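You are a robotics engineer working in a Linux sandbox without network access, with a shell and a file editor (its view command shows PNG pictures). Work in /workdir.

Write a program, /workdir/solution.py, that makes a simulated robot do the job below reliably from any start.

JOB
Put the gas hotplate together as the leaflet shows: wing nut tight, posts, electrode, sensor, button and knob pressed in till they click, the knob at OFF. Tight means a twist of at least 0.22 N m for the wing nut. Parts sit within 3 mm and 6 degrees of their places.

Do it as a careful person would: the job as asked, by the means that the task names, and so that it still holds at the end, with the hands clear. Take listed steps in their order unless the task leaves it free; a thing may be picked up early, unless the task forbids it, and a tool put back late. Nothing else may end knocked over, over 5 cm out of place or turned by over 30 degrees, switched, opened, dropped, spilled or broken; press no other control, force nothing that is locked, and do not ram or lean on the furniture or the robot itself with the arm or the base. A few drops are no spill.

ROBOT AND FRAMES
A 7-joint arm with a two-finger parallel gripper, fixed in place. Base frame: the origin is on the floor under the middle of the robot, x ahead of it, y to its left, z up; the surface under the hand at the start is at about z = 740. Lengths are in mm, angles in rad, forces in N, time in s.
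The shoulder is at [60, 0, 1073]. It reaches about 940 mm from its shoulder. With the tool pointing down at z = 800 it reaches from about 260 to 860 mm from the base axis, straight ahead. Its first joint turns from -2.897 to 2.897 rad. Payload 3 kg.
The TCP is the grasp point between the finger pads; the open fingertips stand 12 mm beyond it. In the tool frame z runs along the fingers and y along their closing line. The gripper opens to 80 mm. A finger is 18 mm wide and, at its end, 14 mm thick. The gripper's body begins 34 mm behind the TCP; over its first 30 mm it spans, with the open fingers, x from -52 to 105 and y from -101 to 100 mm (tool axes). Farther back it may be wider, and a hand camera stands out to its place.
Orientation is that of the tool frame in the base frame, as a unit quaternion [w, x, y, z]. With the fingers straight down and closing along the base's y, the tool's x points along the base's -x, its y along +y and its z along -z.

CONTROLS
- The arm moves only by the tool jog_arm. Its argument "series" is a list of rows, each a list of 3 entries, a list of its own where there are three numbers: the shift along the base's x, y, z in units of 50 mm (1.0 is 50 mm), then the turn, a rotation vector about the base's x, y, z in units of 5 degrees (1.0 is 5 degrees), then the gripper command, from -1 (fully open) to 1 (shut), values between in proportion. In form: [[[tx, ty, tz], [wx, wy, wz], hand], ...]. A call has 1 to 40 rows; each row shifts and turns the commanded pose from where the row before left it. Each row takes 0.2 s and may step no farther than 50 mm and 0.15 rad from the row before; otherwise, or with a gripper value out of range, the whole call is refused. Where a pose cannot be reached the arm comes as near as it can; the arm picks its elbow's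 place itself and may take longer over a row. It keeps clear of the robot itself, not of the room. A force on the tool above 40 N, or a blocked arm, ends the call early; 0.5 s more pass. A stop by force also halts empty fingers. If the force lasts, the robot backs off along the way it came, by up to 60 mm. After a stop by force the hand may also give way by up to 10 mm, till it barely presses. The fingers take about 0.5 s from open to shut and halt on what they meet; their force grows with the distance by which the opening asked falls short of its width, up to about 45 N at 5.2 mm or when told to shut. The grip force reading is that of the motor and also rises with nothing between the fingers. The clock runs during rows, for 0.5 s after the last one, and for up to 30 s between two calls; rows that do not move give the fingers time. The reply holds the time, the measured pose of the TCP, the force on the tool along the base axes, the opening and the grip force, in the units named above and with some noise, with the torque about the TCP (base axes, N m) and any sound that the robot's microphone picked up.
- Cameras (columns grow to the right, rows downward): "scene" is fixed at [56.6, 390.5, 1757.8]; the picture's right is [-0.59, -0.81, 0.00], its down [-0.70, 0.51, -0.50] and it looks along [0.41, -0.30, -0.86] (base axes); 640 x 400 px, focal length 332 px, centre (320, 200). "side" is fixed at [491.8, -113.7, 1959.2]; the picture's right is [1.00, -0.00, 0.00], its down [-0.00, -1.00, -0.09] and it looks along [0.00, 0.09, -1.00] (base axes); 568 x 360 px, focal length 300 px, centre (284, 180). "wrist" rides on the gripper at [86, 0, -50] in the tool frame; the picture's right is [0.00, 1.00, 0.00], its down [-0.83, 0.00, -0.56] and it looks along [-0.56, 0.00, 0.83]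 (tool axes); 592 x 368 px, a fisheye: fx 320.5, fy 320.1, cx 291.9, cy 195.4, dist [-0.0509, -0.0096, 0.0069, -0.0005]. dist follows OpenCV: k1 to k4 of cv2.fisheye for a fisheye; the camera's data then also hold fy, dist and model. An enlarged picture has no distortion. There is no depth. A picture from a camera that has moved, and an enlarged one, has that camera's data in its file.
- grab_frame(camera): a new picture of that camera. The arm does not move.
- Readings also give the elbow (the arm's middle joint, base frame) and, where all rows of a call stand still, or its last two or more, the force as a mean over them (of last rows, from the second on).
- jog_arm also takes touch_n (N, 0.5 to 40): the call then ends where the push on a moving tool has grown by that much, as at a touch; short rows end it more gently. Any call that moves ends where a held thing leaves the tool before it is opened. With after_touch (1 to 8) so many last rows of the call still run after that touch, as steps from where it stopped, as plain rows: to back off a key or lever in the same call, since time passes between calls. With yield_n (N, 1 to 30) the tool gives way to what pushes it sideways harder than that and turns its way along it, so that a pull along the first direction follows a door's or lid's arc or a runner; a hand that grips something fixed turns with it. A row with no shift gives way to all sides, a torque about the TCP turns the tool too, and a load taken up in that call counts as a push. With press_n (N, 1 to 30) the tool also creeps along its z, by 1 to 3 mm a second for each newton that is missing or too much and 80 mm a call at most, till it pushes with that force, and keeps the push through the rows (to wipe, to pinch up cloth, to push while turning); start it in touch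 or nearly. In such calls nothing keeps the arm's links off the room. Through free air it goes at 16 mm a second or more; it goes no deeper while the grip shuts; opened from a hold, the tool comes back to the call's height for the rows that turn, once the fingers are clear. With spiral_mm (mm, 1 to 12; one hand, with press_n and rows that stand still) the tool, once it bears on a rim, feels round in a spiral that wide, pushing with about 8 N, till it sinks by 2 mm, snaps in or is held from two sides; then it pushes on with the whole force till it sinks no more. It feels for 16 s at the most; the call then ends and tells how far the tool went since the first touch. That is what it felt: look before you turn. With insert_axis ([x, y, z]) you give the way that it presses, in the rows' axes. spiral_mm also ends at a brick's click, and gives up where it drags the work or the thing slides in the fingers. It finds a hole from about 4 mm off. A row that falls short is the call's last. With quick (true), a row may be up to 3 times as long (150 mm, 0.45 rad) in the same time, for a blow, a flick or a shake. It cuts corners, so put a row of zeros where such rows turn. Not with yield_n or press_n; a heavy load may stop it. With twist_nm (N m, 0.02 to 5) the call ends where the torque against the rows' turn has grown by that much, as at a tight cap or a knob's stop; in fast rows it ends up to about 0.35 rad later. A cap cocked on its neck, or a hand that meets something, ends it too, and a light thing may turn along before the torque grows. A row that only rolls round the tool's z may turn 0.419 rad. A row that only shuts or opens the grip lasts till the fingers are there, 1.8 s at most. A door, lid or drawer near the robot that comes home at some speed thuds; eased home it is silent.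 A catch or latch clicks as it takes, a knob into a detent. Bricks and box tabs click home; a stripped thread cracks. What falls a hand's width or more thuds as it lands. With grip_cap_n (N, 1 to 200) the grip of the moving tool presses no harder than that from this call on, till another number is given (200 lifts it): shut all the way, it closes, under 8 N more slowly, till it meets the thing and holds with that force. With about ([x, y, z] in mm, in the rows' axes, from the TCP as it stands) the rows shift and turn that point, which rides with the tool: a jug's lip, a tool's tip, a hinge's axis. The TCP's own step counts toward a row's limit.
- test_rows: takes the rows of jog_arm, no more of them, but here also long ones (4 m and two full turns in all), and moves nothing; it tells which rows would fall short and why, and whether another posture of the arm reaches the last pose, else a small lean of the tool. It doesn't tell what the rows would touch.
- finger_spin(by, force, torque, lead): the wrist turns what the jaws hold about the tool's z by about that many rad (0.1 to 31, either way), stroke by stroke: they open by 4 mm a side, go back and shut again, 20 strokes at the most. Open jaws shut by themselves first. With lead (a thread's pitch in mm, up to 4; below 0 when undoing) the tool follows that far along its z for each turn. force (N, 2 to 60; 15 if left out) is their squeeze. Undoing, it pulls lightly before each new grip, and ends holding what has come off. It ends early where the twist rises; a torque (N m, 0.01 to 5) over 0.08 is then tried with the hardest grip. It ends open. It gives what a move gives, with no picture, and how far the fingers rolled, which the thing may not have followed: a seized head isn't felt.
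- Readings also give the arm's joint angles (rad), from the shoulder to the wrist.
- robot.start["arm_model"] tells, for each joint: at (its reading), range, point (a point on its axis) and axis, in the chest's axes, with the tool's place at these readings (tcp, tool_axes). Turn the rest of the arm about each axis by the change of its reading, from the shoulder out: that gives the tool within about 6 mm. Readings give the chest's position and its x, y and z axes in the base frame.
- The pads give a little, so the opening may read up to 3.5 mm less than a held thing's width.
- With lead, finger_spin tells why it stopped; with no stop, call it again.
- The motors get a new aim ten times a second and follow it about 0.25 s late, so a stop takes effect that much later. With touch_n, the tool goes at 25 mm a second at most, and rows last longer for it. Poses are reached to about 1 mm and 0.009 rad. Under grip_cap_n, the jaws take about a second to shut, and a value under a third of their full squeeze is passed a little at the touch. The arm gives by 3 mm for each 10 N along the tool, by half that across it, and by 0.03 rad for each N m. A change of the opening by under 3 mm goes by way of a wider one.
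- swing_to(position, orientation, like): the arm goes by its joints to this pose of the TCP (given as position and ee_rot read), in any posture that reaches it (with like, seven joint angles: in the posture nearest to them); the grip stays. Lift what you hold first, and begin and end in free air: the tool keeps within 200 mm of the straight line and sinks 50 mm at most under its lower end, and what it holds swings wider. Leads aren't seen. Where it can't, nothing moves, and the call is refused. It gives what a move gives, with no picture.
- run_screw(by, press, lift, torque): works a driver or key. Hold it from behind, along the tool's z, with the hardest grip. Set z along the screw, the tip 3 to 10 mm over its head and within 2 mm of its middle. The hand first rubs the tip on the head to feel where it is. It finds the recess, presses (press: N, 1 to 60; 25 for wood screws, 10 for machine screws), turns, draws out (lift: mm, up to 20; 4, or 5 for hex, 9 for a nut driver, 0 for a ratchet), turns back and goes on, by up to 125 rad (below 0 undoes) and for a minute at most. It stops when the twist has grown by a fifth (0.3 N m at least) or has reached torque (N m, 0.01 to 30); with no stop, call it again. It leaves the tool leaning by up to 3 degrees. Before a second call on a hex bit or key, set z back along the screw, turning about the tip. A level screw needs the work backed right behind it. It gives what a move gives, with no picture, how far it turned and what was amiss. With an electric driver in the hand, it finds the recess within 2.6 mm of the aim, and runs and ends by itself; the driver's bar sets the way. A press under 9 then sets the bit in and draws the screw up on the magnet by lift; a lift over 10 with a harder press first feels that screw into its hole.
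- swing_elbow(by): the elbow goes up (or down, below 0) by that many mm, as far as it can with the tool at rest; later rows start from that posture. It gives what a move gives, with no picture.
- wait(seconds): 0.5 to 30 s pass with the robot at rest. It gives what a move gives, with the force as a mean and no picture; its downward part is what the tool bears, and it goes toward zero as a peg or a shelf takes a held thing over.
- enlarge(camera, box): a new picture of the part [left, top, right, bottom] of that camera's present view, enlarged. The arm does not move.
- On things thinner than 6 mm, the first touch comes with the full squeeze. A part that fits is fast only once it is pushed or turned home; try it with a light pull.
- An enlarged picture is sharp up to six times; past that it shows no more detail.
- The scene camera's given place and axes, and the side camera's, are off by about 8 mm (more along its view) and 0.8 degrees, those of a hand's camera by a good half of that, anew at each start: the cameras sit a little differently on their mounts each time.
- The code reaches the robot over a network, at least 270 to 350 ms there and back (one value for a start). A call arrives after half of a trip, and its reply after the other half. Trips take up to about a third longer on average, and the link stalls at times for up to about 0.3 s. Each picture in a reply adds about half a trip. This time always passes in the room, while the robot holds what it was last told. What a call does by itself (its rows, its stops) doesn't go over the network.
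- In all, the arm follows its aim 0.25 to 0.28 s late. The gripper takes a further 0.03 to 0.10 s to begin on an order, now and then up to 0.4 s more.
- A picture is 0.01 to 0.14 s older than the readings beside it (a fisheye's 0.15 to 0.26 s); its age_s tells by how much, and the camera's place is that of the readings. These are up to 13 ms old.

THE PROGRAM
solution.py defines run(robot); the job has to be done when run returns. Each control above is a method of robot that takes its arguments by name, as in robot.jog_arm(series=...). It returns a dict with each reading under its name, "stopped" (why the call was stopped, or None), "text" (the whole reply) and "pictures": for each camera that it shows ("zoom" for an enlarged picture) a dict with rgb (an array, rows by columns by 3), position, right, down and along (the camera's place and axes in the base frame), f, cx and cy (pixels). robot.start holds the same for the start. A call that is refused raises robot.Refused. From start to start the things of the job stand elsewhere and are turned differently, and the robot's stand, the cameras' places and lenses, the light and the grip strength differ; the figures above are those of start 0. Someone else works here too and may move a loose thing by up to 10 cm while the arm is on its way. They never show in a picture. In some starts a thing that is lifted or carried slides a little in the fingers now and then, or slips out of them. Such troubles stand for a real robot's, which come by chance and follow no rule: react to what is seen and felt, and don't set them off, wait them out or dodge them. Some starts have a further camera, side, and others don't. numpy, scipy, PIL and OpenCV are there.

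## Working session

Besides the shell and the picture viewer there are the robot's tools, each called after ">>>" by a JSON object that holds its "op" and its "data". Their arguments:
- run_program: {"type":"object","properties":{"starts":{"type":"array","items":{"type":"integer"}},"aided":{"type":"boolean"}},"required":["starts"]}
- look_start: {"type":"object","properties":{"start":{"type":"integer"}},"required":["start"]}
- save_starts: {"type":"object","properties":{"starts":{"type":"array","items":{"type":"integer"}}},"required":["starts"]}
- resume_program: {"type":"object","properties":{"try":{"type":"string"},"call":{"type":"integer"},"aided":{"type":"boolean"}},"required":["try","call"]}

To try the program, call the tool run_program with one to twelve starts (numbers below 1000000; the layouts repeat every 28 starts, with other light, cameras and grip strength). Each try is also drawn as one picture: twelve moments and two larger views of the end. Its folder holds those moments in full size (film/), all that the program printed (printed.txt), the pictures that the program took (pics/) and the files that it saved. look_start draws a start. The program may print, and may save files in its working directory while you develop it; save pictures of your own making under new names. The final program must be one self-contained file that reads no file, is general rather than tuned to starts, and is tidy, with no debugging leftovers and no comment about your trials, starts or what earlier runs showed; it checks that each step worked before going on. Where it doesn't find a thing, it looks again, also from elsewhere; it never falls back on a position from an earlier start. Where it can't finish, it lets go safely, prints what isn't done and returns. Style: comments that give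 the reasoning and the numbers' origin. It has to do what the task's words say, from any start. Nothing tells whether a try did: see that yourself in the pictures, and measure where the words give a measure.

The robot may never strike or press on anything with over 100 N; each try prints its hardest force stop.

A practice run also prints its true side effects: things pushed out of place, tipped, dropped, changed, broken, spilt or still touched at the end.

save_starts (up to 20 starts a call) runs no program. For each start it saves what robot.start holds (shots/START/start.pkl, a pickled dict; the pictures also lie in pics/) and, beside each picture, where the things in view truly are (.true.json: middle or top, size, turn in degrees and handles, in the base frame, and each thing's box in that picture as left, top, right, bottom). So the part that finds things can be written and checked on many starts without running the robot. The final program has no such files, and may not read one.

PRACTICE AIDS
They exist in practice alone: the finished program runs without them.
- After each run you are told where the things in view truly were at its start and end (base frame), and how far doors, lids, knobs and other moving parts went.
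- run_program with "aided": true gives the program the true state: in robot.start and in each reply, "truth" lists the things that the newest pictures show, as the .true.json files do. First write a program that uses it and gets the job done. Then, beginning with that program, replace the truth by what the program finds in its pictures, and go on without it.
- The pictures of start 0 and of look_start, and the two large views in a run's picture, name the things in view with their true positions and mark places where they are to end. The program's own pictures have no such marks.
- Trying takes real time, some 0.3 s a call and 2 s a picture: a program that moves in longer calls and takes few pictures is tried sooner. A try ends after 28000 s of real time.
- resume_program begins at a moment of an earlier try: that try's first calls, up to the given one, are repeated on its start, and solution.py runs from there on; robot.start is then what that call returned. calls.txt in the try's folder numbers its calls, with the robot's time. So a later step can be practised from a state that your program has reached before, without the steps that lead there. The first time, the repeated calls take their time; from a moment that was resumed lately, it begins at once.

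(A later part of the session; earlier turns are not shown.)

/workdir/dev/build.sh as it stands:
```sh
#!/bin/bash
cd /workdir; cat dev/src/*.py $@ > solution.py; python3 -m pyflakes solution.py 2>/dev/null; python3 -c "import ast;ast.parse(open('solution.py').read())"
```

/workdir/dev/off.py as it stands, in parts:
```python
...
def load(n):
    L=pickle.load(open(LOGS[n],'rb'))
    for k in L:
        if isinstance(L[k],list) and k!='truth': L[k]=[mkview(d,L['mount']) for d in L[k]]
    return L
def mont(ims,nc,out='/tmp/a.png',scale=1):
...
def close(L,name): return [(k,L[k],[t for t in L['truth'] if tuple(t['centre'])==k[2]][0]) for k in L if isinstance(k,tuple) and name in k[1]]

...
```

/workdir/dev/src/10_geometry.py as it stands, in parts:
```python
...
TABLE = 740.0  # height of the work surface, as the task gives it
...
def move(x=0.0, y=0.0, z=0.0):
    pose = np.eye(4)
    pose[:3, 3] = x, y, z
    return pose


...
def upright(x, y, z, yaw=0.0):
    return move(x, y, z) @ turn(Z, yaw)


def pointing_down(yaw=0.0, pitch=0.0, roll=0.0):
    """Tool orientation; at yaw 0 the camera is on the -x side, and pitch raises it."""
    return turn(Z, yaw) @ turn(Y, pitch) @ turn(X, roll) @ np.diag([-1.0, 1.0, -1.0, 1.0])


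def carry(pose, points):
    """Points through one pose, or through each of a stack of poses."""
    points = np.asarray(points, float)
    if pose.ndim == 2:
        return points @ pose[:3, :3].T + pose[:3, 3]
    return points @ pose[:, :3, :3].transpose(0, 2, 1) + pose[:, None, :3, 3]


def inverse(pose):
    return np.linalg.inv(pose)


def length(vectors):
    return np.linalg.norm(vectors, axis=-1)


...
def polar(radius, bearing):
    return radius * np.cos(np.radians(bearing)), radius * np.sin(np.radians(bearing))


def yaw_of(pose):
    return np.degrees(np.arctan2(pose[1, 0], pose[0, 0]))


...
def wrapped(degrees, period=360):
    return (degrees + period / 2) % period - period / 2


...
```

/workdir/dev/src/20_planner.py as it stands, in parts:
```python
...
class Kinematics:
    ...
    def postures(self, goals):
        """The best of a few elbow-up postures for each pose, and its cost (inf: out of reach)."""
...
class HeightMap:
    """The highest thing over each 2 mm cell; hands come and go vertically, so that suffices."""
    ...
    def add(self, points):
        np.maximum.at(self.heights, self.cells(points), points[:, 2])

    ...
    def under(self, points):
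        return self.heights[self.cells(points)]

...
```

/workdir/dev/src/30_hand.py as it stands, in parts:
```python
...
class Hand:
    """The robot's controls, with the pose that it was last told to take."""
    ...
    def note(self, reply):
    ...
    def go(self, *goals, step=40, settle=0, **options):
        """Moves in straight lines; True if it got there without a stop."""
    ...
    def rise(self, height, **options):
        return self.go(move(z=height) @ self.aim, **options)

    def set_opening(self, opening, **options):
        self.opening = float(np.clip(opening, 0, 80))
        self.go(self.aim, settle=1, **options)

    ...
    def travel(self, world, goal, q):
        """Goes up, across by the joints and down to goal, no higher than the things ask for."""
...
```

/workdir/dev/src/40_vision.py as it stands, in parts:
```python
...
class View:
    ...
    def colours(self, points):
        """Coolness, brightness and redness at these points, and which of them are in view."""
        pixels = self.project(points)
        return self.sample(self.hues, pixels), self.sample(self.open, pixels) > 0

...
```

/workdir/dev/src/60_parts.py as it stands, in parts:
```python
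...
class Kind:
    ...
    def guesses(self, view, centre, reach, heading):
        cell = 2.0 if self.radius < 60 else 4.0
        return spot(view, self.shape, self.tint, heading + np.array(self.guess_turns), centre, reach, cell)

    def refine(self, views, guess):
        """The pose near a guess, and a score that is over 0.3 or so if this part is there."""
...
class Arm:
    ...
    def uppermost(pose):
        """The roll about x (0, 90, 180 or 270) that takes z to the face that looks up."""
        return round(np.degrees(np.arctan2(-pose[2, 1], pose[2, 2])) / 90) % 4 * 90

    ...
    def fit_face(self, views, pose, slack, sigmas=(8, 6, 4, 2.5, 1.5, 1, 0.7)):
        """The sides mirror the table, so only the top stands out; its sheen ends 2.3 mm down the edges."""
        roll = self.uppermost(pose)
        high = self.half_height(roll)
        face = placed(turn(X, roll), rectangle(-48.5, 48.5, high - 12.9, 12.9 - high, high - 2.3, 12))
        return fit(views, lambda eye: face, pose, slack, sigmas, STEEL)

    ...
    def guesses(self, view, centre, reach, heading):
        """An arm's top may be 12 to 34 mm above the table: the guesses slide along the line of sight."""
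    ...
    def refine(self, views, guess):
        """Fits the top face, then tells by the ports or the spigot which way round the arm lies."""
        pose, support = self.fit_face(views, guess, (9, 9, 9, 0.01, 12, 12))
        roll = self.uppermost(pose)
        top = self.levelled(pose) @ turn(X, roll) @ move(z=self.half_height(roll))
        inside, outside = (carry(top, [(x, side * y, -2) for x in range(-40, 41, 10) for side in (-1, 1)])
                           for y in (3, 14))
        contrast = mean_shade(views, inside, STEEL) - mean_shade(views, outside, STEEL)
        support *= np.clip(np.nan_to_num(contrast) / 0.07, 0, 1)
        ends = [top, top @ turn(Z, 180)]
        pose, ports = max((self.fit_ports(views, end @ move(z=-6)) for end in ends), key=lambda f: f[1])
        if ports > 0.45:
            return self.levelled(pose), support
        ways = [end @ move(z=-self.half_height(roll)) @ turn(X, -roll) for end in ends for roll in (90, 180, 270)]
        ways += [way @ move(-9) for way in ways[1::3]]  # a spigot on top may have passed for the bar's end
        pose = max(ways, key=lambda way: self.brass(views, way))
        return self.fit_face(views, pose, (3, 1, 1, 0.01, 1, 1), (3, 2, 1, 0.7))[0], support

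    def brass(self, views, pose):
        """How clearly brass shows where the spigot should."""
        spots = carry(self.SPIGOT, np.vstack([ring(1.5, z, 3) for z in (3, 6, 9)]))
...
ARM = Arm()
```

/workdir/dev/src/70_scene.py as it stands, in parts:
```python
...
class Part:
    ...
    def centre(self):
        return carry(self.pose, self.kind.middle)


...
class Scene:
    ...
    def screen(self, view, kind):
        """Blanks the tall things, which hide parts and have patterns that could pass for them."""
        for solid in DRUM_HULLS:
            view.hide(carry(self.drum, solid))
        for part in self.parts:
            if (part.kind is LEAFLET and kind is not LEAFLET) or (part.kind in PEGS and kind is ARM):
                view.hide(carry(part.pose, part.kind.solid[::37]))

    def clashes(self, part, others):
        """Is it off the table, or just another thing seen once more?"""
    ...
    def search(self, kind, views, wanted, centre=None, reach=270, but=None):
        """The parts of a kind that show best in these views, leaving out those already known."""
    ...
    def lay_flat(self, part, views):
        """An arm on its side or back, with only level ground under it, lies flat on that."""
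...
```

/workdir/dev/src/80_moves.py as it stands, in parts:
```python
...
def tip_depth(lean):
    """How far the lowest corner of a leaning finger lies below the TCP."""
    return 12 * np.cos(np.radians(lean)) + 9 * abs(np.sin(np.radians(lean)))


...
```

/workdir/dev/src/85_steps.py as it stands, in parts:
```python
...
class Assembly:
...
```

View /workdir/start0/pics/000_scene.png

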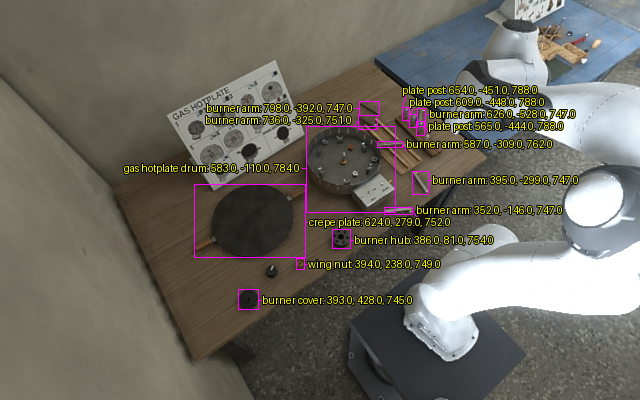

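```bash
cd /workdir; cat > /tmp/mk.py <<'E'
exec(open('/workdir/dev/off.py').read())
SC=pickle.load(open('/tmp/sc.pkl','rb')); K={k.name:k for k,_ in LOOSE+tuple((p,1) for p in PEGS)}
OUT={}; ims=[]
for n in sorted(SC):
    st=pickle.load(open(f'/workdir/shots/{n}/start.pkl','rb')); J=Assembly(types.SimpleNamespace(start=st)); S=J.scene; d=SC[n]; L=load(n)
    S.drum,S.table,S.table_half=d['drum'],d['table'],d['half']; S.room.heights=d['room']; S.parts=[Part(K[k],p) for k,p in d['parts']]
    if not S.all(LEAFLET): S.parts.append(Part(LEAFLET,S.drum@move(205,275)))
    for arm in S.all(ARM):
        k,vs,t=min(close(L,'arm'),key=lambda c:length(np.array(c[2]['centre'])-arm.centre),default=None)
        if length(np.array(t['centre'])-arm.centre)<20 and len(vs)==2:
            f=S.search(ARM,vs,1,arm.centre,75,but=arm); arm.pose=f[0].pose; S.lay_flat(arm,vs)
        else: arm.flat=arm.pose[2,3]<752
    OUT[n]=dict(d,parts=[(p.kind.name,p.pose,p.flat) for p in S.parts])
    print(n,[k for k in L if isinstance(k,str)])
pickle.dump(OUT,open('/workdir/dev/sc2.pkl','wb'))
E
python3 /tmp/mk.py
cat > dev/offscene.py <<'E'
exec(open('/workdir/dev/off.py').read())
SC=pickle.load(open('/workdir/dev/sc2.pkl','rb')); K={k.name:k for k,_ in LOOSE+tuple((p,1) for p in PEGS)}
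def job(n):
    st=pickle.load(open(f'/workdir/shots/{n}/start.pkl','rb')); J=Assembly(types.SimpleNamespace(start=st)); S=J.scene; d=SC[n]
    S.drum,S.table,S.table_half=d['drum'],d['table'],d['half']; S.room.heights=d['room']; S.parts=[]
    for k,p,f in d['parts']:
        S.parts.append(Part(K[k],p)); S.parts[-1].flat=f
    return J
E
cat > /tmp/t2.py <<'E'
exec(open('/workdir/dev/offscene.py').read())
ims=[]
for n in sorted(SC):
    J=job(n); S=J.scene; W=S.map()
    x,y=np.meshgrid(np.arange(-330,280,1.5),np.arange(-540,120,1.5)); P=carry(S.drum,np.stack([x,y,0*x],-1)); h=W.under(P)-TABLE
    im=cv2.applyColorMap(np.uint8(np.clip(np.sqrt(h/100),0,1)*255),cv2.COLORMAP_VIRIDIS)[...,::-1].copy()
    r=np.hypot(P[...,0]-60,P[...,1]); im[np.abs(r-804)<1.5]=255; im[np.abs(r-330)<1.5]=255
    im=np.ascontiguousarray(im[::-1])
    for i,a in enumerate(S.all(ARM)):
        c=carry(inverse(S.drum),a.centre); cv2.putText(im,'%d'%i,(int((c[0]+330)/1.5)+6,int((120-c[1])/1.5)-6),0,.5,(255,255,255),1)
        print(n,i,c.round(),'roll',ARM.uppermost(a.pose),'pitch %.0f'%np.degrees(np.arcsin(a.pose[2,0])),a.flat,'R %.0f'%np.hypot(a.centre[0]-60,a.centre[1]))
    cv2.putText(im,'S%d'%n,(5,20),0,.7,(255,255,255),2); ims.append(im)
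mont(ims,4)
E
python3 /tmp/t2.py
```

```text
0 ['high', 'cal', 'drum', 'mount', 'survey', 'truth']
1 ['high', 'cal', 'drum', 'mount', 'survey', 'truth']
2 ['high', 'cal', 'drum', 'mount', 'survey', 'truth']
3 ['high', 'cal', 'drum', 'mount', 'survey', 'truth']
5 ['high', 'cal', 'drum', 'mount', 'survey', 'truth']
7 ['high', 'cal', 'drum', 'mount', 'survey', 'truth']
9 ['high', 'cal', 'drum', 'mount', 'survey', 'truth']
10 ['high', 'cal', 'drum', 'mount', 'survey', 'truth']
0 0 [-225. -185.    7.] roll 270 pitch -0 True R 445
0 1 [ -33. -199.   28.] roll 0 pitch -0 False R 611
0 2 [  11. -414.    7.] roll 270 pitch -0 True R 774
0 3 [-266.  -39.    7.] roll 270 pitch -0 True R 330
0 4 [ 116. -213.   17.] roll 180 pitch 11 False R 749
0 5 [ 170. -278.    7.] roll 180 pitch 10 True R 827
1 0 [ 174. -188.    7.] roll 270 pitch -2 True R 699
1 1 [  91. -246.   29.] roll 0 pitch -1 False R 625
1 2 [  47. -245.   29.] roll 0 pitch -0 False R 582
1 3 [ -41. -267.   28.] roll 0 pitch -0 False R 502
1 4 [-123. -208.   25.] roll 0 pitch -20 False R 408
1 5 [ 181. -357.    9.] roll 270 pitch -1 True R 741
2 0 [-203. -311.    7.] roll 270 pitch 0 True R 469
2 1 [ -52. -267.   27.] roll 0 pitch 3 False R 575
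2 2 [ 170. -248.    6.] roll 90 pitch -0 True R 776
2 3 [ 105. -259.   28.] roll 180 pitch -0 False R 718
2 4 [-211. -179.    7.] roll 270 pitch 0 True R 394
2 5 [ -68. -184.   17.] roll 0 pitch -10 False R 530
3 0 [175.  39.   6.] roll 270 pitch -1 True R 731
3 1 [ -93. -425.    8.] roll 270 pitch 0 True R 653
3 2 [ 169. -215.    7.] roll 270 pitch 0 True R 767
3 3 [-207. -310.    8.] roll 270 pitch -0 True R 492
3 4 [-225. -198.    8.] roll 270 pitch -0 True R 406
3 5 [  34. -210.   29.] roll 0 pitch -0 False R 639
5 0 [ -83. -217.   21.] roll 180 pitch 1 False R 603
5 1 [ 158. -280.    6.] roll 270 pitch -1 True R 848
5 2 [ -38. -231.   27.] roll 0 pitch 0 False R 649
5 3 [ 151. -203.   11.] roll 270 pitch -6 False R 815
5 4 [-202. -253.    7.] roll 180 pitch 0 True R 518
5 5 [  13. -202.   28.] roll 180 pitch -12 False R 684
7 0 [-217. -202.    7.] roll 270 pitch -0 True R 504
7 1 [  22. -270.   28.] roll 0 pitch -0 False R 742
7 2 [ 167. -110.    7.] roll 270 pitch -2 True R 817
7 3 [-182. -376.    7.] roll 270 pitch 0 True R 647
7 4 [  85. -152.    8.] roll 270 pitch 0 False R 751
7 5 [-107. -270.    4.] roll 270 pitch 1 False R 633
9 0 [-104. -234.   15.] roll 270 pitch 0 True R 619
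9 1 [  80. -425.    6.] roll 270 pitch 1 True R 871
9 2 [-252.    2.    7.] roll 270 pitch -0 True R 418
9 3 [  57. -189.   16.] roll 0 pitch -1 False R 755
9 4 [ 161. -279.    5.] roll 270 pitch 1 True R 881
9 5 [-232. -283.    7.] roll 270 pitch -0 True R 531
10 0 [  33. -408.    9.] roll 270 pitch -0 True R 747
10 1 [ -90. -249.   27.] roll 0 pitch -0 False R 558
10 2 [ -96. -266.   -7.] roll 270 pitch 0 False R 561
10 3 [ 148. -282.    8.] roll 180 pitch 1 True R 785
10 4 [ 124. -181.   14.] roll 90 pitch -11 False R 728
10 5 [-102. -134.    6.] roll 180 pitch -2 False R 499
```

View /tmp/a.png

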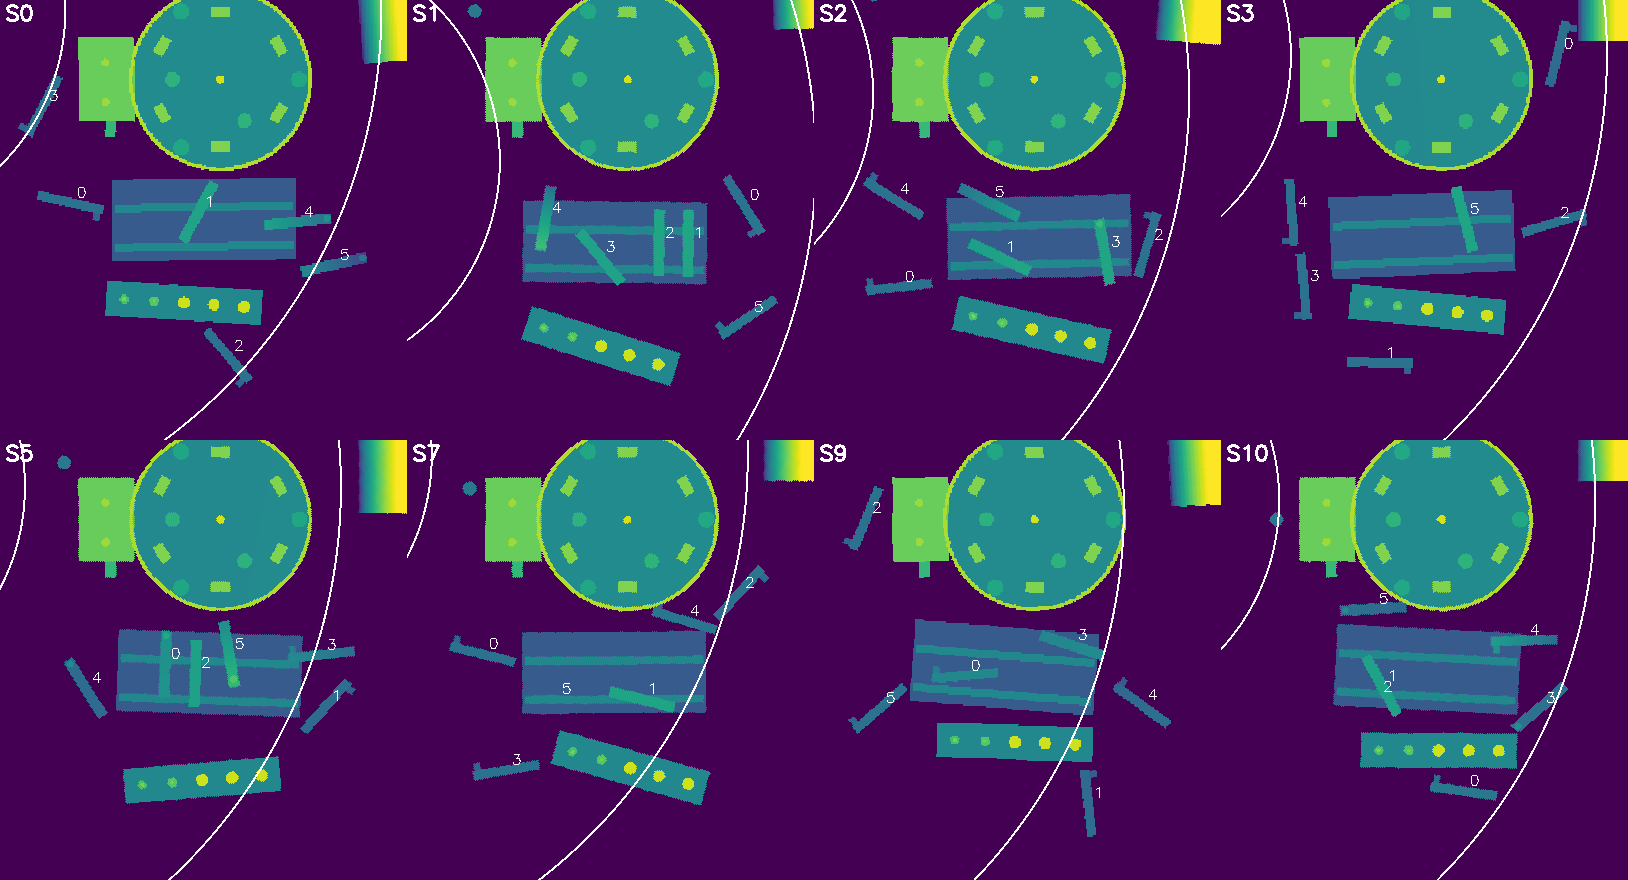

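```bash
cd /workdir; cat > /tmp/t2.py <<'E'
exec(open('/workdir/dev/offscene.py').read())
S0=pickle.load(open('/tmp/sc.pkl','rb'))
for n in (7,10):
    L=load(n); D=SC[n]['drum']
    print(n,[ (carry(inverse(D),t['centre']).round().tolist(),round(t['yaw'])) for t in L['truth'] if 'arm' in t['name']])
    print('  survey',[carry(inverse(D),p[:3,3]).round().tolist() for k,p in S0[n]['parts'] if 'arm' in k])
ims=[]
for n,c in ((7,(-107,-270)),(10,(-96,-260)),(10,(-102,-134)),(7,(85,-152))):
    L=load(n); D=SC[n]['drum']
    k,vs,t=min(close(L,'arm'),key=lambda q:length(carry(inverse(D),q[2]['centre'])[:2]-c))
    ims+=[v.rgb for v in vs]
mont(ims,4,scale=0.9)
E
python3 /tmp/t2.py; cat dev/d1.py | head -80; cat dev/ehead.py
```

```text
7 [([-190.0, -282.0, 7.0], 163), ([-217.0, -197.0, 7.0], 31), ([-184.0, -371.0, 7.0], 55), ([172.0, -112.0, 7.0], -88), ([86.0, -146.0, 7.0], 29), ([21.0, -270.0, 22.0], 31)]
  survey [[-218.0, -202.0, 8.0], [20.0, -271.0, 29.0], [167.0, -110.0, 7.0], [-183.0, -376.0, 7.0], [83.0, -152.0, 8.0], [-185.0, -280.0, 9.0]]
10 [([-186.0, -242.0, 7.0], 27), ([-103.0, -135.0, 11.0], -43), ([35.0, -403.0, 7.0], -53), ([-90.0, -250.0, 22.0], -107), ([149.0, -281.0, 11.0], -4), ([123.0, -186.0, 14.0], -44)]
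  survey [[33.0, -408.0, 9.0], [-91.0, -249.0, 31.0], [-180.0, -243.0, 8.0], [148.0, -282.0, 8.0], [122.0, -182.0, 15.0], [-95.0, -134.0, 4.0]]
def run(robot):
    import pickle
    np.set_printoptions(precision=2,suppress=True,linewidth=200)
    hand=Hand(robot); eye=Eye(hand); world=HeightMap(); world.heights[:]=1000
    log={}
    def keep(k,v):
        log.setdefault(k,[]).append(dict(picture={a:b for a,b in v.picture.items()},pose=hand.pose,width=hand.width)); return v
    eye.aim(world,(560,0,TABLE),640,[0]); v=keep('high',eye.picture())
    drum=spot_drum(v); print('drum',drum[:3,3],yaw_of(drum))
    def mk():
        w=HeightMap(); add_drum(w,drum); w.block(drum,(230,-20,0),(400,520,265)); w.block(drum,(-140,-430,0),(130,-320,90)); return w
    world=mk(); y0=yaw_of(drum); views=[]
    for yaw,tilt,dist in ((0,0,330),(-90,25,260),(0,35,250),(90,25,260),(180,0,250)):
        c=carry(drum,(-35,0,45)); eye.aim(world,c,dist,[y0+yaw],tilt); views.append(keep('cal',eye.picture(c,190)))
    drum,s,eye.mount=fit(views,drum_outline,drum,(20,20,0.3,.01,.01,5),(12,9,6,4,2.5,1.5,1,1,.7),eye.mount)
    print('cal',drum[:3,3],yaw_of(drum),s,eye.mount[:3,3],difference(eye.mount,np.eye(4))[1]); log['drum']=drum; log['mount']=eye.mount
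    world=mk()
    for x,y in ((170,-60),(130,-220),(130,-400),(-10,-310),(-170,-400),(-170,-220),(-200,-20),(-170,230),(-170,480),(60,480),(60,230)):
        try:
            eye.aim(world,carry(drum,(x,y,0)),360,[y0]); keep('survey',eye.picture())
        except Trouble as e: print(x,y,e)
    T={}
    def truth():
        for c in ('scene','wrist'):
            for t in robot.grab_frame(camera=c)['truth']: T[t['name'],tuple(t['centre'])]=t
    eye.aim(world,carry(drum,(0,-100,0)),640,[y0]); truth(); keep('high',eye.picture())
    eye.aim(world,carry(drum,(-100,350,0)),500,[y0]); truth(); keep('high',eye.picture())
    log['truth']=list(T.values())
    for i,t in enumerate(sorted(T.values(),key=lambda t:carry(inverse(drum),t['centre'])[1])):
        n=t['name']
        if any(k in n for k in('drum','post','sensor')): continue
        c=np.array(t['centre']); r=75 if 'arm' in n else 230 if 'crepe' in n else 130 if 'electrode' in n else 50
        for ys,tilt in (([t['yaw']+90,t['yaw']-90],25),(None,-22)) if 'arm' in n else (([y0],0),([y0+60,y0-60],30)):
            try:
                yy=eye.aim(world,c,400 if 'crepe' in n else 260 if 'electrode' in n else 190,ys or [yy],tilt); keep(('close',n,tuple(c)),eye.picture(c,r))
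            except Trouble as e: print(n,c,e)
    pickle.dump(log,open('log.pkl','wb'))
C=np.array([621.4,-110.2]); YAW=D(-0.4)
def L(x,y,z): return np.r_[C+(Rz(YAW)@[x,y,0])[:2],z]
def pol(r,a,z): return L(r*np.cos(D(a)),r*np.sin(D(a)),z)
def tr(robot,*names): print([(t['name'],t['centre'],t['yaw'],t['tilt']) for t in robot.grab_frame(camera='scene')['truth'] if any(n in t['name'] for n in names)])
def find(robot,name,near):
    T=[t for t in robot.grab_frame(camera='wrist')['truth'] if name in t['name']]
    return min(T,key=lambda t:np.linalg.norm(np.array(t['centre'][:2])-near[:2]))
```

View /tmp/a.png

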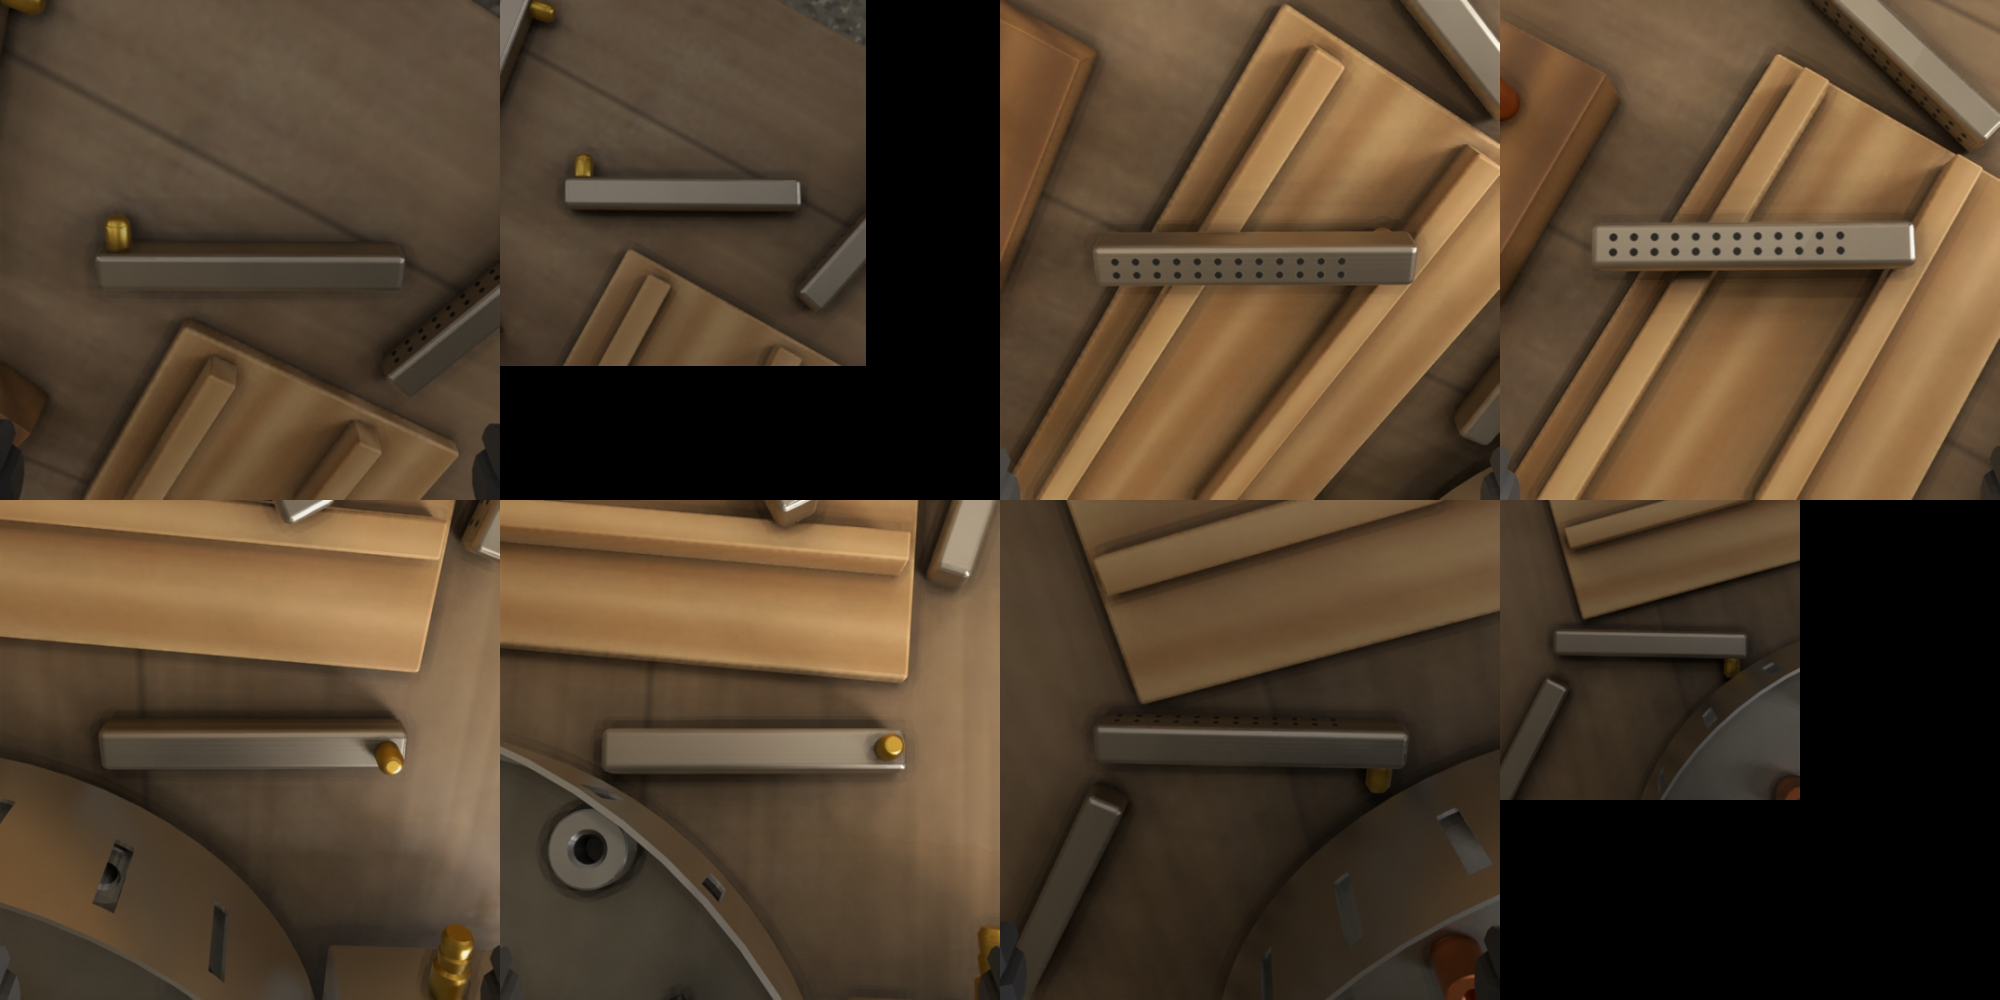

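```bash
cd /workdir; cat > /tmp/t2.py <<'E'
exec(open('/workdir/dev/offscene.py').read())
S0=pickle.load(open('/tmp/sc.pkl','rb'))
ims=[]
for n,c in ((7,(-185,-280)),(10,(-180,-243))):
    J=job(n); S=J.scene; S.parts=[Part(K[k],p) for k,p in S0[n]['parts']]
    L=load(n); D=SC[n]['drum']
    arm=min(S.all(ARM),key=lambda a:length(carry(inverse(D),a.centre)[:2]-c))
    k,vs,t=min(close(L,'arm'),key=lambda q:length(carry(inverse(D),q[2]['centre'])[:2]-c))
    for v in vs:
        S.screen(v,ARM)
        for sc,g in ARM.guesses(v,arm.centre,75,yaw_of(D))[:8]:
            p,s=ARM.refine(vs,g); print(n,round(sc,2),carry(inverse(D),g[:3,3]).round(),'->',carry(inverse(D),p[:3,3]).round(),ARM.uppermost(p),round(s,2))
        ims.append(v.rgb*(0.5+0.5*v.open[...,None]))
    p,s=ARM.refine(vs,arm.pose); print('own',carry(inverse(D),p[:3,3]).round(),ARM.uppermost(p),round(s,2))
mont(ims,4,scale=0.7)
E
python3 /tmp/t2.py
```

```text
7 0.85 [-186. -280.    8.] -> [-185. -280.    7.] 270 0.51
7 0.85 [-193. -283.   25.] -> [-185. -280.    8.] 270 0.51
7 0.49 [-109. -268.    8.] -> [-106. -270.    5.] 90 0.62
7 0.49 [-124. -273.   25.] -> [-130. -271.   14.] 270 0.35
7 0.42 [-199. -208.    8.] -> [-201. -204.    7.] 180 0.34
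7 0.42 [-205. -219.   25.] -> [-194. -218.   24.] 180 0.4
7 0.4 [-152. -263.    8.] -> [-162. -269.    6.] 180 0.12
7 0.4 [-162. -269.   25.] -> [-162. -269.    6.] 180 0.13
7 0.9 [-184. -280.    8.] -> [-185. -280.    7.] 270 0.52
7 0.9 [-183. -279.   25.] -> [-185. -280.    7.] 270 0.51
7 0.4 [-171. -264.    8.] -> [-177. -261.   15.] 90 0.0
7 0.4 [-170. -264.   25.] -> [-171. -270.   30.] 270 0.0
7 0.39 [-163. -278.    8.] -> [-166. -282.   15.] 270 0.0
7 0.39 [-162. -277.   25.] -> [-165. -280.   27.] 270 0.0
7 0.34 [-220. -205.    8.] -> [-207. -203.    6.] 180 0.6
7 0.34 [-215. -209.   25.] -> [-210. -213.   23.] 180 0.37
own [-185. -280.    7.] 270 0.57
10 0.84 [-182. -241.    8.] -> [-180. -243.    6.] 270 0.57
10 0.84 [-190. -238.   25.] -> [-187. -236.   25.] 180 0.0
10 0.55 [-187. -262.    8.] -> [-186. -263.    5.] 270 0.24
10 0.55 [-195. -257.   25.] -> [-192. -257.   21.] 270 0.09
10 0.48 [-140. -258.    8.] -> [-150. -258.   12.] 180 0.21
10 0.48 [-153. -254.   25.] -> [-151. -256.   25.] 270 0.1
10 0.47 [-110. -230.    8.] -> [-106. -232.    2.] 90 0.38
10 0.47 [-125. -229.   25.] -> [-129. -230.   30.] 90 0.24
10 0.88 [-179. -243.    8.] -> [-180. -243.    6.] 270 0.57
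10 0.88 [-178. -243.   25.] -> [-177. -242.   20.] 270 0.36
10 0.4 [-130. -231.    8.] -> [-140. -224.    9.] 180 0.21
10 0.4 [-132. -232.   25.] -> [-129. -231.   28.] 90 0.21
10 0.39 [-105. -235.    8.] -> [-106. -232.    7.] 270 0.4
10 0.39 [-109. -236.   25.] -> [-106. -231.   19.] 270 0.23
10 0.35 [-125. -199.    8.] -> [-124. -202.    5.] 180 0.29
10 0.35 [-127. -202.   25.] -> [-125. -204.   16.] 180 0.34
own [-180. -243.    6.] 270 0.68
```

View /tmp/a.png

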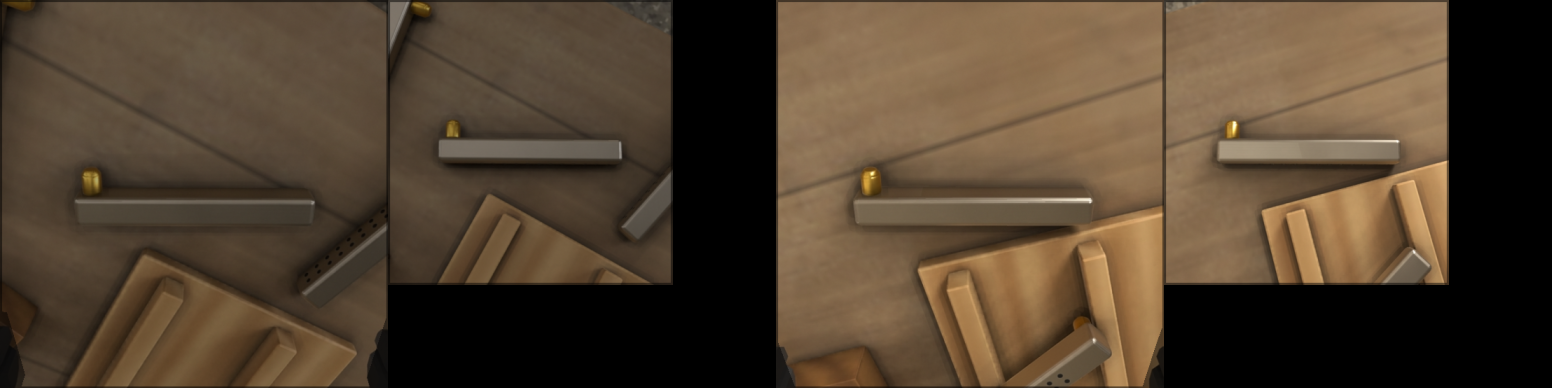

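```bash
cd /workdir; cat > dev/xhead.py <<'E'


np.set_printoptions(precision=1,suppress=True,linewidth=200)
def truth(robot,name,near,camera='wrist'):
    T=[t for t in robot.grab_frame(camera=camera)['truth'] if name in t['name']]
    return min(T,key=lambda t:length(np.array(t['centre'][:2])-near[:2])) if T else None
def goto(hand,pose,h=1000):
    w=HeightMap(); w.heights[:]=TABLE; w.add(carry(upright(621.4,-110.2,TABLE,-0.4),DRUM_SOLID))
    q,c=hand.kin.postures(pose[None]); hand.travel(w,pose,q[0])
E
cat > dev/x1.py <<'E'
def run(robot):
    hand=Hand(robot); near=np.array([395,-299,747])
    goto(hand,move(380,-299,900)@pointing_down(0))
    t=truth(robot,'arm',near); print(t)
    goto(hand,move(*t['centre'][:2],830)@pointing_down(0))
    t=truth(robot,'arm',near); print(t)
    for phi,cap,lean in ((30,200,0),(-45,200,0),(60,200,0),(-45,4,0),(45,200,30),(-60,3,0)):
        c=np.array(t['centre']); yaw=wrapped(t['yaw']+phi,180)
        centre=c[:2]-5.5*np.array(polar(1,t['yaw']-90))*0
        op=min(80,14/np.cos(np.radians(phi))+18*abs(np.tan(np.radians(phi)))+22)
        hand.set_opening(op,grip_cap_n=cap)
        P=move(*centre,TABLE+2+tip_depth(lean))@pointing_down(yaw,lean)
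        goto(hand,move(z=60)@P); print('down',hand.go(P,step=6,touch_n=5),hand.pose[:3,3])
        hand.set_opening(0); print('phi',phi,'cap',cap,'w',hand.width,hand.force)
        hand.go(hand.aim,settle=8); print(' later w',hand.width)
        t2=truth(robot,'arm',c); print(' yaw',t['yaw'],'->',t2['yaw'],'hand',yaw,np.array(t2['centre'])-c,t2['tilt'])
        hand.rise(20,step=5); r=hand.note(robot.wait(seconds=1.5)); t2=truth(robot,'arm',c); print(' up',hand.width,hand.force,t2['yaw'],np.array(t2['centre'])-c,t2['tilt'])
        hand.set_opening(0,grip_cap_n=200); hand.go(hand.aim,settle=4); t2=truth(robot,'arm',c); print(' hard',hand.width,t2['yaw'],np.array(t2['centre'])-c,t2['tilt'])
        hand.go(P,step=3,touch_n=3); hand.set_opening(op); hand.rise(60); hand.note(robot.wait(seconds=1.5)); print(' empty',hand.force)
        t=truth(robot,'arm',c)
E
dev/build.sh dev/xhead.py dev/x1.py
```

```text
(no output)
```

>>> {"op": "run_program", "data": {"starts": [0], "aided": true}}

```text
start 0: the program ran to its end; ended at 193 s after 106 calls; force stops 0; side effects: none; picture: runs/023_start0/film.png
truly, at the start (base frame, mm): gas hotplate drum middle [583.0, -110.0, 784.0], turned -91.0 degrees; burner hub middle [386.0, 81.0, 754.0], turned -75.0 degrees; burner arm middle [395.0, -299.0, 747.0], turned 166.0 degrees; burner arm middle [626.0, -528.0, 747.0], turned 130.0 degrees; burner arm middle [798.0, -392.0, 747.0], turned -167.0 degrees; burner arm middle [352.0, -146.0, 747.0], turned 62.0 degrees; burner arm middle [587.0, -309.0, 762.0], turned -119.0 degrees; burner arm middle [736.0, -325.0, 751.0], turned 5.0 degrees; burner cover middle [393.0, 428.0, 745.0], turned -42.0 degrees; crepe plate middle [624.0, 279.0,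 752.0], turned -93.0 degrees; wing nut middle [394.0, 238.0, 749.0], turned -71.0 degrees; plate post middle [565.0, -444.0, 788.0], turned -94.0 degrees; plate post middle [609.0, -448.0, 788.0], turned -94.0 degrees; plate post middle [654.0, -451.0, 788.0], turned -94.0 degrees; spark electrode middle [520.0, -441.0, 776.0], turned -94.0 degrees; flame sensor middle [475.0, -438.0, 776.0], turned -94.0 degrees
truly, at the end (base frame, mm): gas hotplate drum middle [583.0, -110.0, 784.0], turned -91.0 degrees; burner hub middle [386.0, 81.0, 754.0], turned -75.0 degrees; burner arm middle [406.0, -315.0, 747.0], turned 153.0 degrees; burner arm middle [626.0, -528.0, 747.0], turned 130.0 degrees; burner arm middle [798.0, -392.0, 747.0], turned -167.0 degrees; burner arm middle [352.0, -146.0, 747.0], turned 62.0 degrees; burner arm middle [587.0, -309.0, 762.0], turned -119.0 degrees; burner arm middle [736.0, -325.0, 751.0], turned 5.0 degrees; burner cover middle [393.0, 428.0, 745.0], turned -42.0 degrees; crepe plate middle [624.0, 279.0, 752.0], turned -93.0 degrees; wing nut middle [394.0, 238.0, 749.0], turned -71.0 degrees; plate post middle [565.0, -444.0, 788.0], turned -94.0 degrees; plate post middle [609.0, -448.0, 788.0], turned -94.0 degrees; plate post middle [654.0, -451.0, 788.0], turned -94.0 degrees; spark electrode middle [520.0, -441.0, 776.0], turned -94.0 degrees; flame sensor middle [475.0, -438.0, 776.0], turned -94.0 degrees
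{'name': 'burner arm', 'centre': [395.0, -299.0, 747.0], 'size': [98.0, 14.0, 23.0], 'yaw': 166.0, 'tilt': 90, 'foot_top_z': [740.0, 754.0]}
{'name': 'burner arm', 'centre': [395.0, -299.0, 747.0], 'size': [98.0, 14.0, 23.0], 'yaw': 166.0, 'tilt': 90, 'foot_top_z': [740.0, 754.0]}
down True [ 395.1 -298.3  754.5]
phi 30 cap 200 w 12.1 [-0.1  0.3 -0.1]
 later w 12.1
 yaw 166.0 -> -163.0 hand 16.0 [ 2. -4.  0.] 90
 up 12.0 [ 0.2  0.2 -0.6] -164.0 [ 2. -5. 20.] 90
 hard 12.0 -164.0 [ 2. -5. 20.] 90
 empty [-0.  -0.1  0.1]
down True [ 397.6 -303.8  754.6]
phi -45 cap 200 w 12.0 [-0.1  0.1  0.6]
 later w 11.9
 yaw -164.0 -> 151.0 hand -29.0 [-7. -2.  0.] 92
 up 11.9 [-0.  -0.1 -0.5] 151.0 [-7. -2. 19.] 92
 hard 11.9 151.0 [-7. -2. 19.] 92
 empty [-0.  -0.2  0. ]
down True [ 392.1 -306.4  754. ]
phi 60 cap 200 w 12.0 [ 0.3 -0.1  0.9]
 later w 12.0
 yaw 151.0 -> -148.0 hand 31.0 [ 8. -1.  0.] 90
 up 11.9 [-0.1  0.1 -0.7] -149.0 [ 8. -1. 20.] 90
 hard 11.9 -149.0 [ 8. -1. 20.] 90
 empty [ 0.   0.1 -0.1]
down True [ 399.4 -306.7  753.7]
phi -45 cap 4 w 12.8 [-0.1  0.1  0.2]
 later w 12.8
 yaw -149.0 -> 166.0 hand -14.0 [-2. -4.  0.] 90
 up 12.8 [-0.1 -0.3 -0.5] 166.0 [-2. -5. 20.] 90
 hard 12.3 166.0 [-2. -5. 20.] 90
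 empty [ 0.2 -0.   0.1]
down False [ 396.6 -312.7  760.3]
phi 45 cap 200 w 12.0 [0.  0.1 0.3]
 later w 12.0
 yaw 166.0 -> -148.0 hand 31.0 [13.  2.  0.] 91
 up 12.0 [-0.1  0.1 -0.3] -148.0 [13.  2. 20.] 91
 hard 12.0 -148.0 [13.  2. 20.] 91
 empty [-0.2  0.1 -0.1]
down True [ 409.2 -309.6  754.1]
phi -60 cap 3 w 12.8 [0.1 0.1 0.1]
 later w 12.8
 yaw -148.0 -> 152.0 hand -28.0 [-5. -3.  0.] 90
 up 12.8 [ 0.1 -0.1 -0.4] 152.0 [-5. -2. 21.] 90
 hard 11.9 152.0 [-5. -3. 20.] 90
 empty [-0.  -0.   0.1]
```

```bash
cd /workdir
python3 - <<'E'
import re
def sub(f,a,b):
    s=open(f).read(); assert a in s,(f,a); open(f,'w').write(s.replace(a,b))
f='dev/src/60_parts.py'
sub(f,'''        pose = max(ways, key=lambda way: self.brass(views, way))
        return self.fit_face(views, pose, (3, 1, 1, 0.01, 1, 1), (3, 2, 1, 0.7))[0], support
''','''        pose = max(ways, key=lambda way: self.brass(views, way))
        pose = self.fit_face(views, pose, (3, 1, 1, 0.01, 1, 1), (3, 2, 1, 0.7))[0]
        # A rail of the tray has much the same outline, but neither ports nor brass.
        return pose, support * np.clip(0.4 + self.brass(views, pose) / 0.15, 0.4, 1)
''')
sub(f,'''        support *= np.clip(np.nan_to_num(contrast) / 0.07, 0, 1)
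''','''        support *= np.clip(np.nan_to_num(contrast) / 0.07, 0, 1) * max(view.colours(inside)[1].mean() for view in views)
''')
E
cat > /tmp/t2.py <<'E'
exec(open('/workdir/dev/offscene.py').read())
S0=pickle.load(open('/tmp/sc.pkl','rb'))
for n in sorted(SC):
    J=job(n); S=J.scene; S.parts=[Part(K[k],p) for k,p in S0[n]['parts']]
    L=load(n); D=SC[n]['drum']; print(n,end=': ')
    for arm in S.all(ARM):
        k,vs,t=min(close(L,'arm'),key=lambda q:length(np.array(q[2]['centre'])-arm.centre))
        if length(np.array(t['centre'])-arm.centre)>20: continue
        R=[]
        for v in vs:
            S.screen(v,ARM)
            for sc,g in ARM.guesses(v,arm.centre,75,yaw_of(D))[:8]:
                p,s=ARM.refine(vs,g)
                if not S.clashes(Part(ARM,p),[a for a in S.parts if a is not arm]): R.append((s,length(p[:3,3]-arm.centre)<12,p))
        p,s=ARM.refine(vs,arm.pose)
        good=max([r for r in R if r[1]],key=lambda r:r[0],default=(0,0,p))
        print('r%d own %.2f b%.2f true %.2f false %.2f'%(ARM.uppermost(p),s,ARM.brass(vs,p),good[0],max([r[0] for r in R if length(r[2][:3,3]-arm.centre)>25],default=0)),end=' | ')
    print()
E
time python3 /tmp/t2.py
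```

```text
0: r270 own 0.52 b0.45 true 0.58 false 0.20 | r0 own 0.60 b0.00 true 0.60 false 0.28 | r270 own 0.58 b0.51 true 0.57 false 0.17 | r270 own 0.65 b0.51 true 0.51 false 0.00 | r0 own 0.63 b0.00 true 0.64 false 0.26 | r180 own 0.41 b0.15 true 0.68 false 0.00 | 
1: r270 own 0.66 b0.54 true 0.49 false 0.09 | r0 own 0.65 b0.00 true 0.65 false 0.42 | r0 own 0.62 b0.00 true 0.62 false 0.21 | r0 own 0.57 b0.00 true 0.57 false 0.35 | r0 own 0.58 b0.00 true 0.60 false 0.22 | r270 own 0.52 b0.28 true 0.68 false 0.00 | 
2: r270 own 0.66 b0.56 true 0.48 false 0.00 | r0 own 0.66 b0.00 true 0.66 false 0.37 | r90 own 0.59 b0.48 true 0.53 false 0.14 | r0 own 0.66 b0.00 true 0.65 false 0.47 | r270 own 0.71 b0.46 true 0.49 false 0.00 | r0 own 0.42 b0.00 true 0.42 false 0.23 | 
3: r270 own 0.30 b0.41 true 0.29 false 0.27 | r270 own 0.49 b0.58 true 0.48 false 0.11 | r270 own 0.49 b0.57 true 0.52 false 0.14 | r270 own 0.59 b0.54 true 0.50 false 0.10 | r270 own 0.55 b0.51 true 0.47 false 0.00 | r0 own 0.69 b0.00 true 0.70 false 0.35 | 
5: r0 own 0.57 b0.00 true 0.57 false 0.18 | r270 own 0.56 b0.53 true 0.76 false 0.12 | r0 own 0.69 b0.00 true 0.69 false 0.00 | r270 own 0.47 b0.42 true 0.54 false 0.21 | r180 own 0.48 b0.50 true 0.48 false 0.14 | r0 own 0.58 b0.00 true 0.57 false 0.26 | 
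7: r270 own 0.64 b0.51 true 0.49 false 0.09 | r0 own 0.60 b0.00 true 0.61 false 0.19 | r270 own 0.61 b0.52 true 0.75 false 0.14 | r270 own 0.62 b0.62 true 0.60 false 0.20 | r270 own 0.70 b0.68 true 0.51 false 0.17 | r270 own 0.57 b0.57 true 0.52 false 0.23 | 
9: r270 own 0.55 b0.35 true 0.59 false 0.14 | r270 own 0.60 b0.44 true 0.74 false 0.38 | r270 own 0.76 b0.52 true 0.65 false 0.00 | r0 own 0.65 b0.00 true 0.65 false 0.01 | r270 own 0.61 b0.37 true 0.75 false 0.00 | r270 own 0.67 b0.44 true 0.44 false 0.01 | 
10: r270 own 0.49 b0.66 true 0.56 false 0.22 | r0 own 0.63 b0.00 true 0.63 false 0.37 | r270 own 0.68 b0.49 true 0.57 false 0.27 | r180 own 0.66 b0.48 true 0.66 false 0.23 | r90 own 0.65 b0.50 true 0.61 false 0.26 | r180 own 0.32 b0.40 true 0.55 false 0.25 | 
real	0m59.138s
user	0m53.022s
sys	0m0.916s
```

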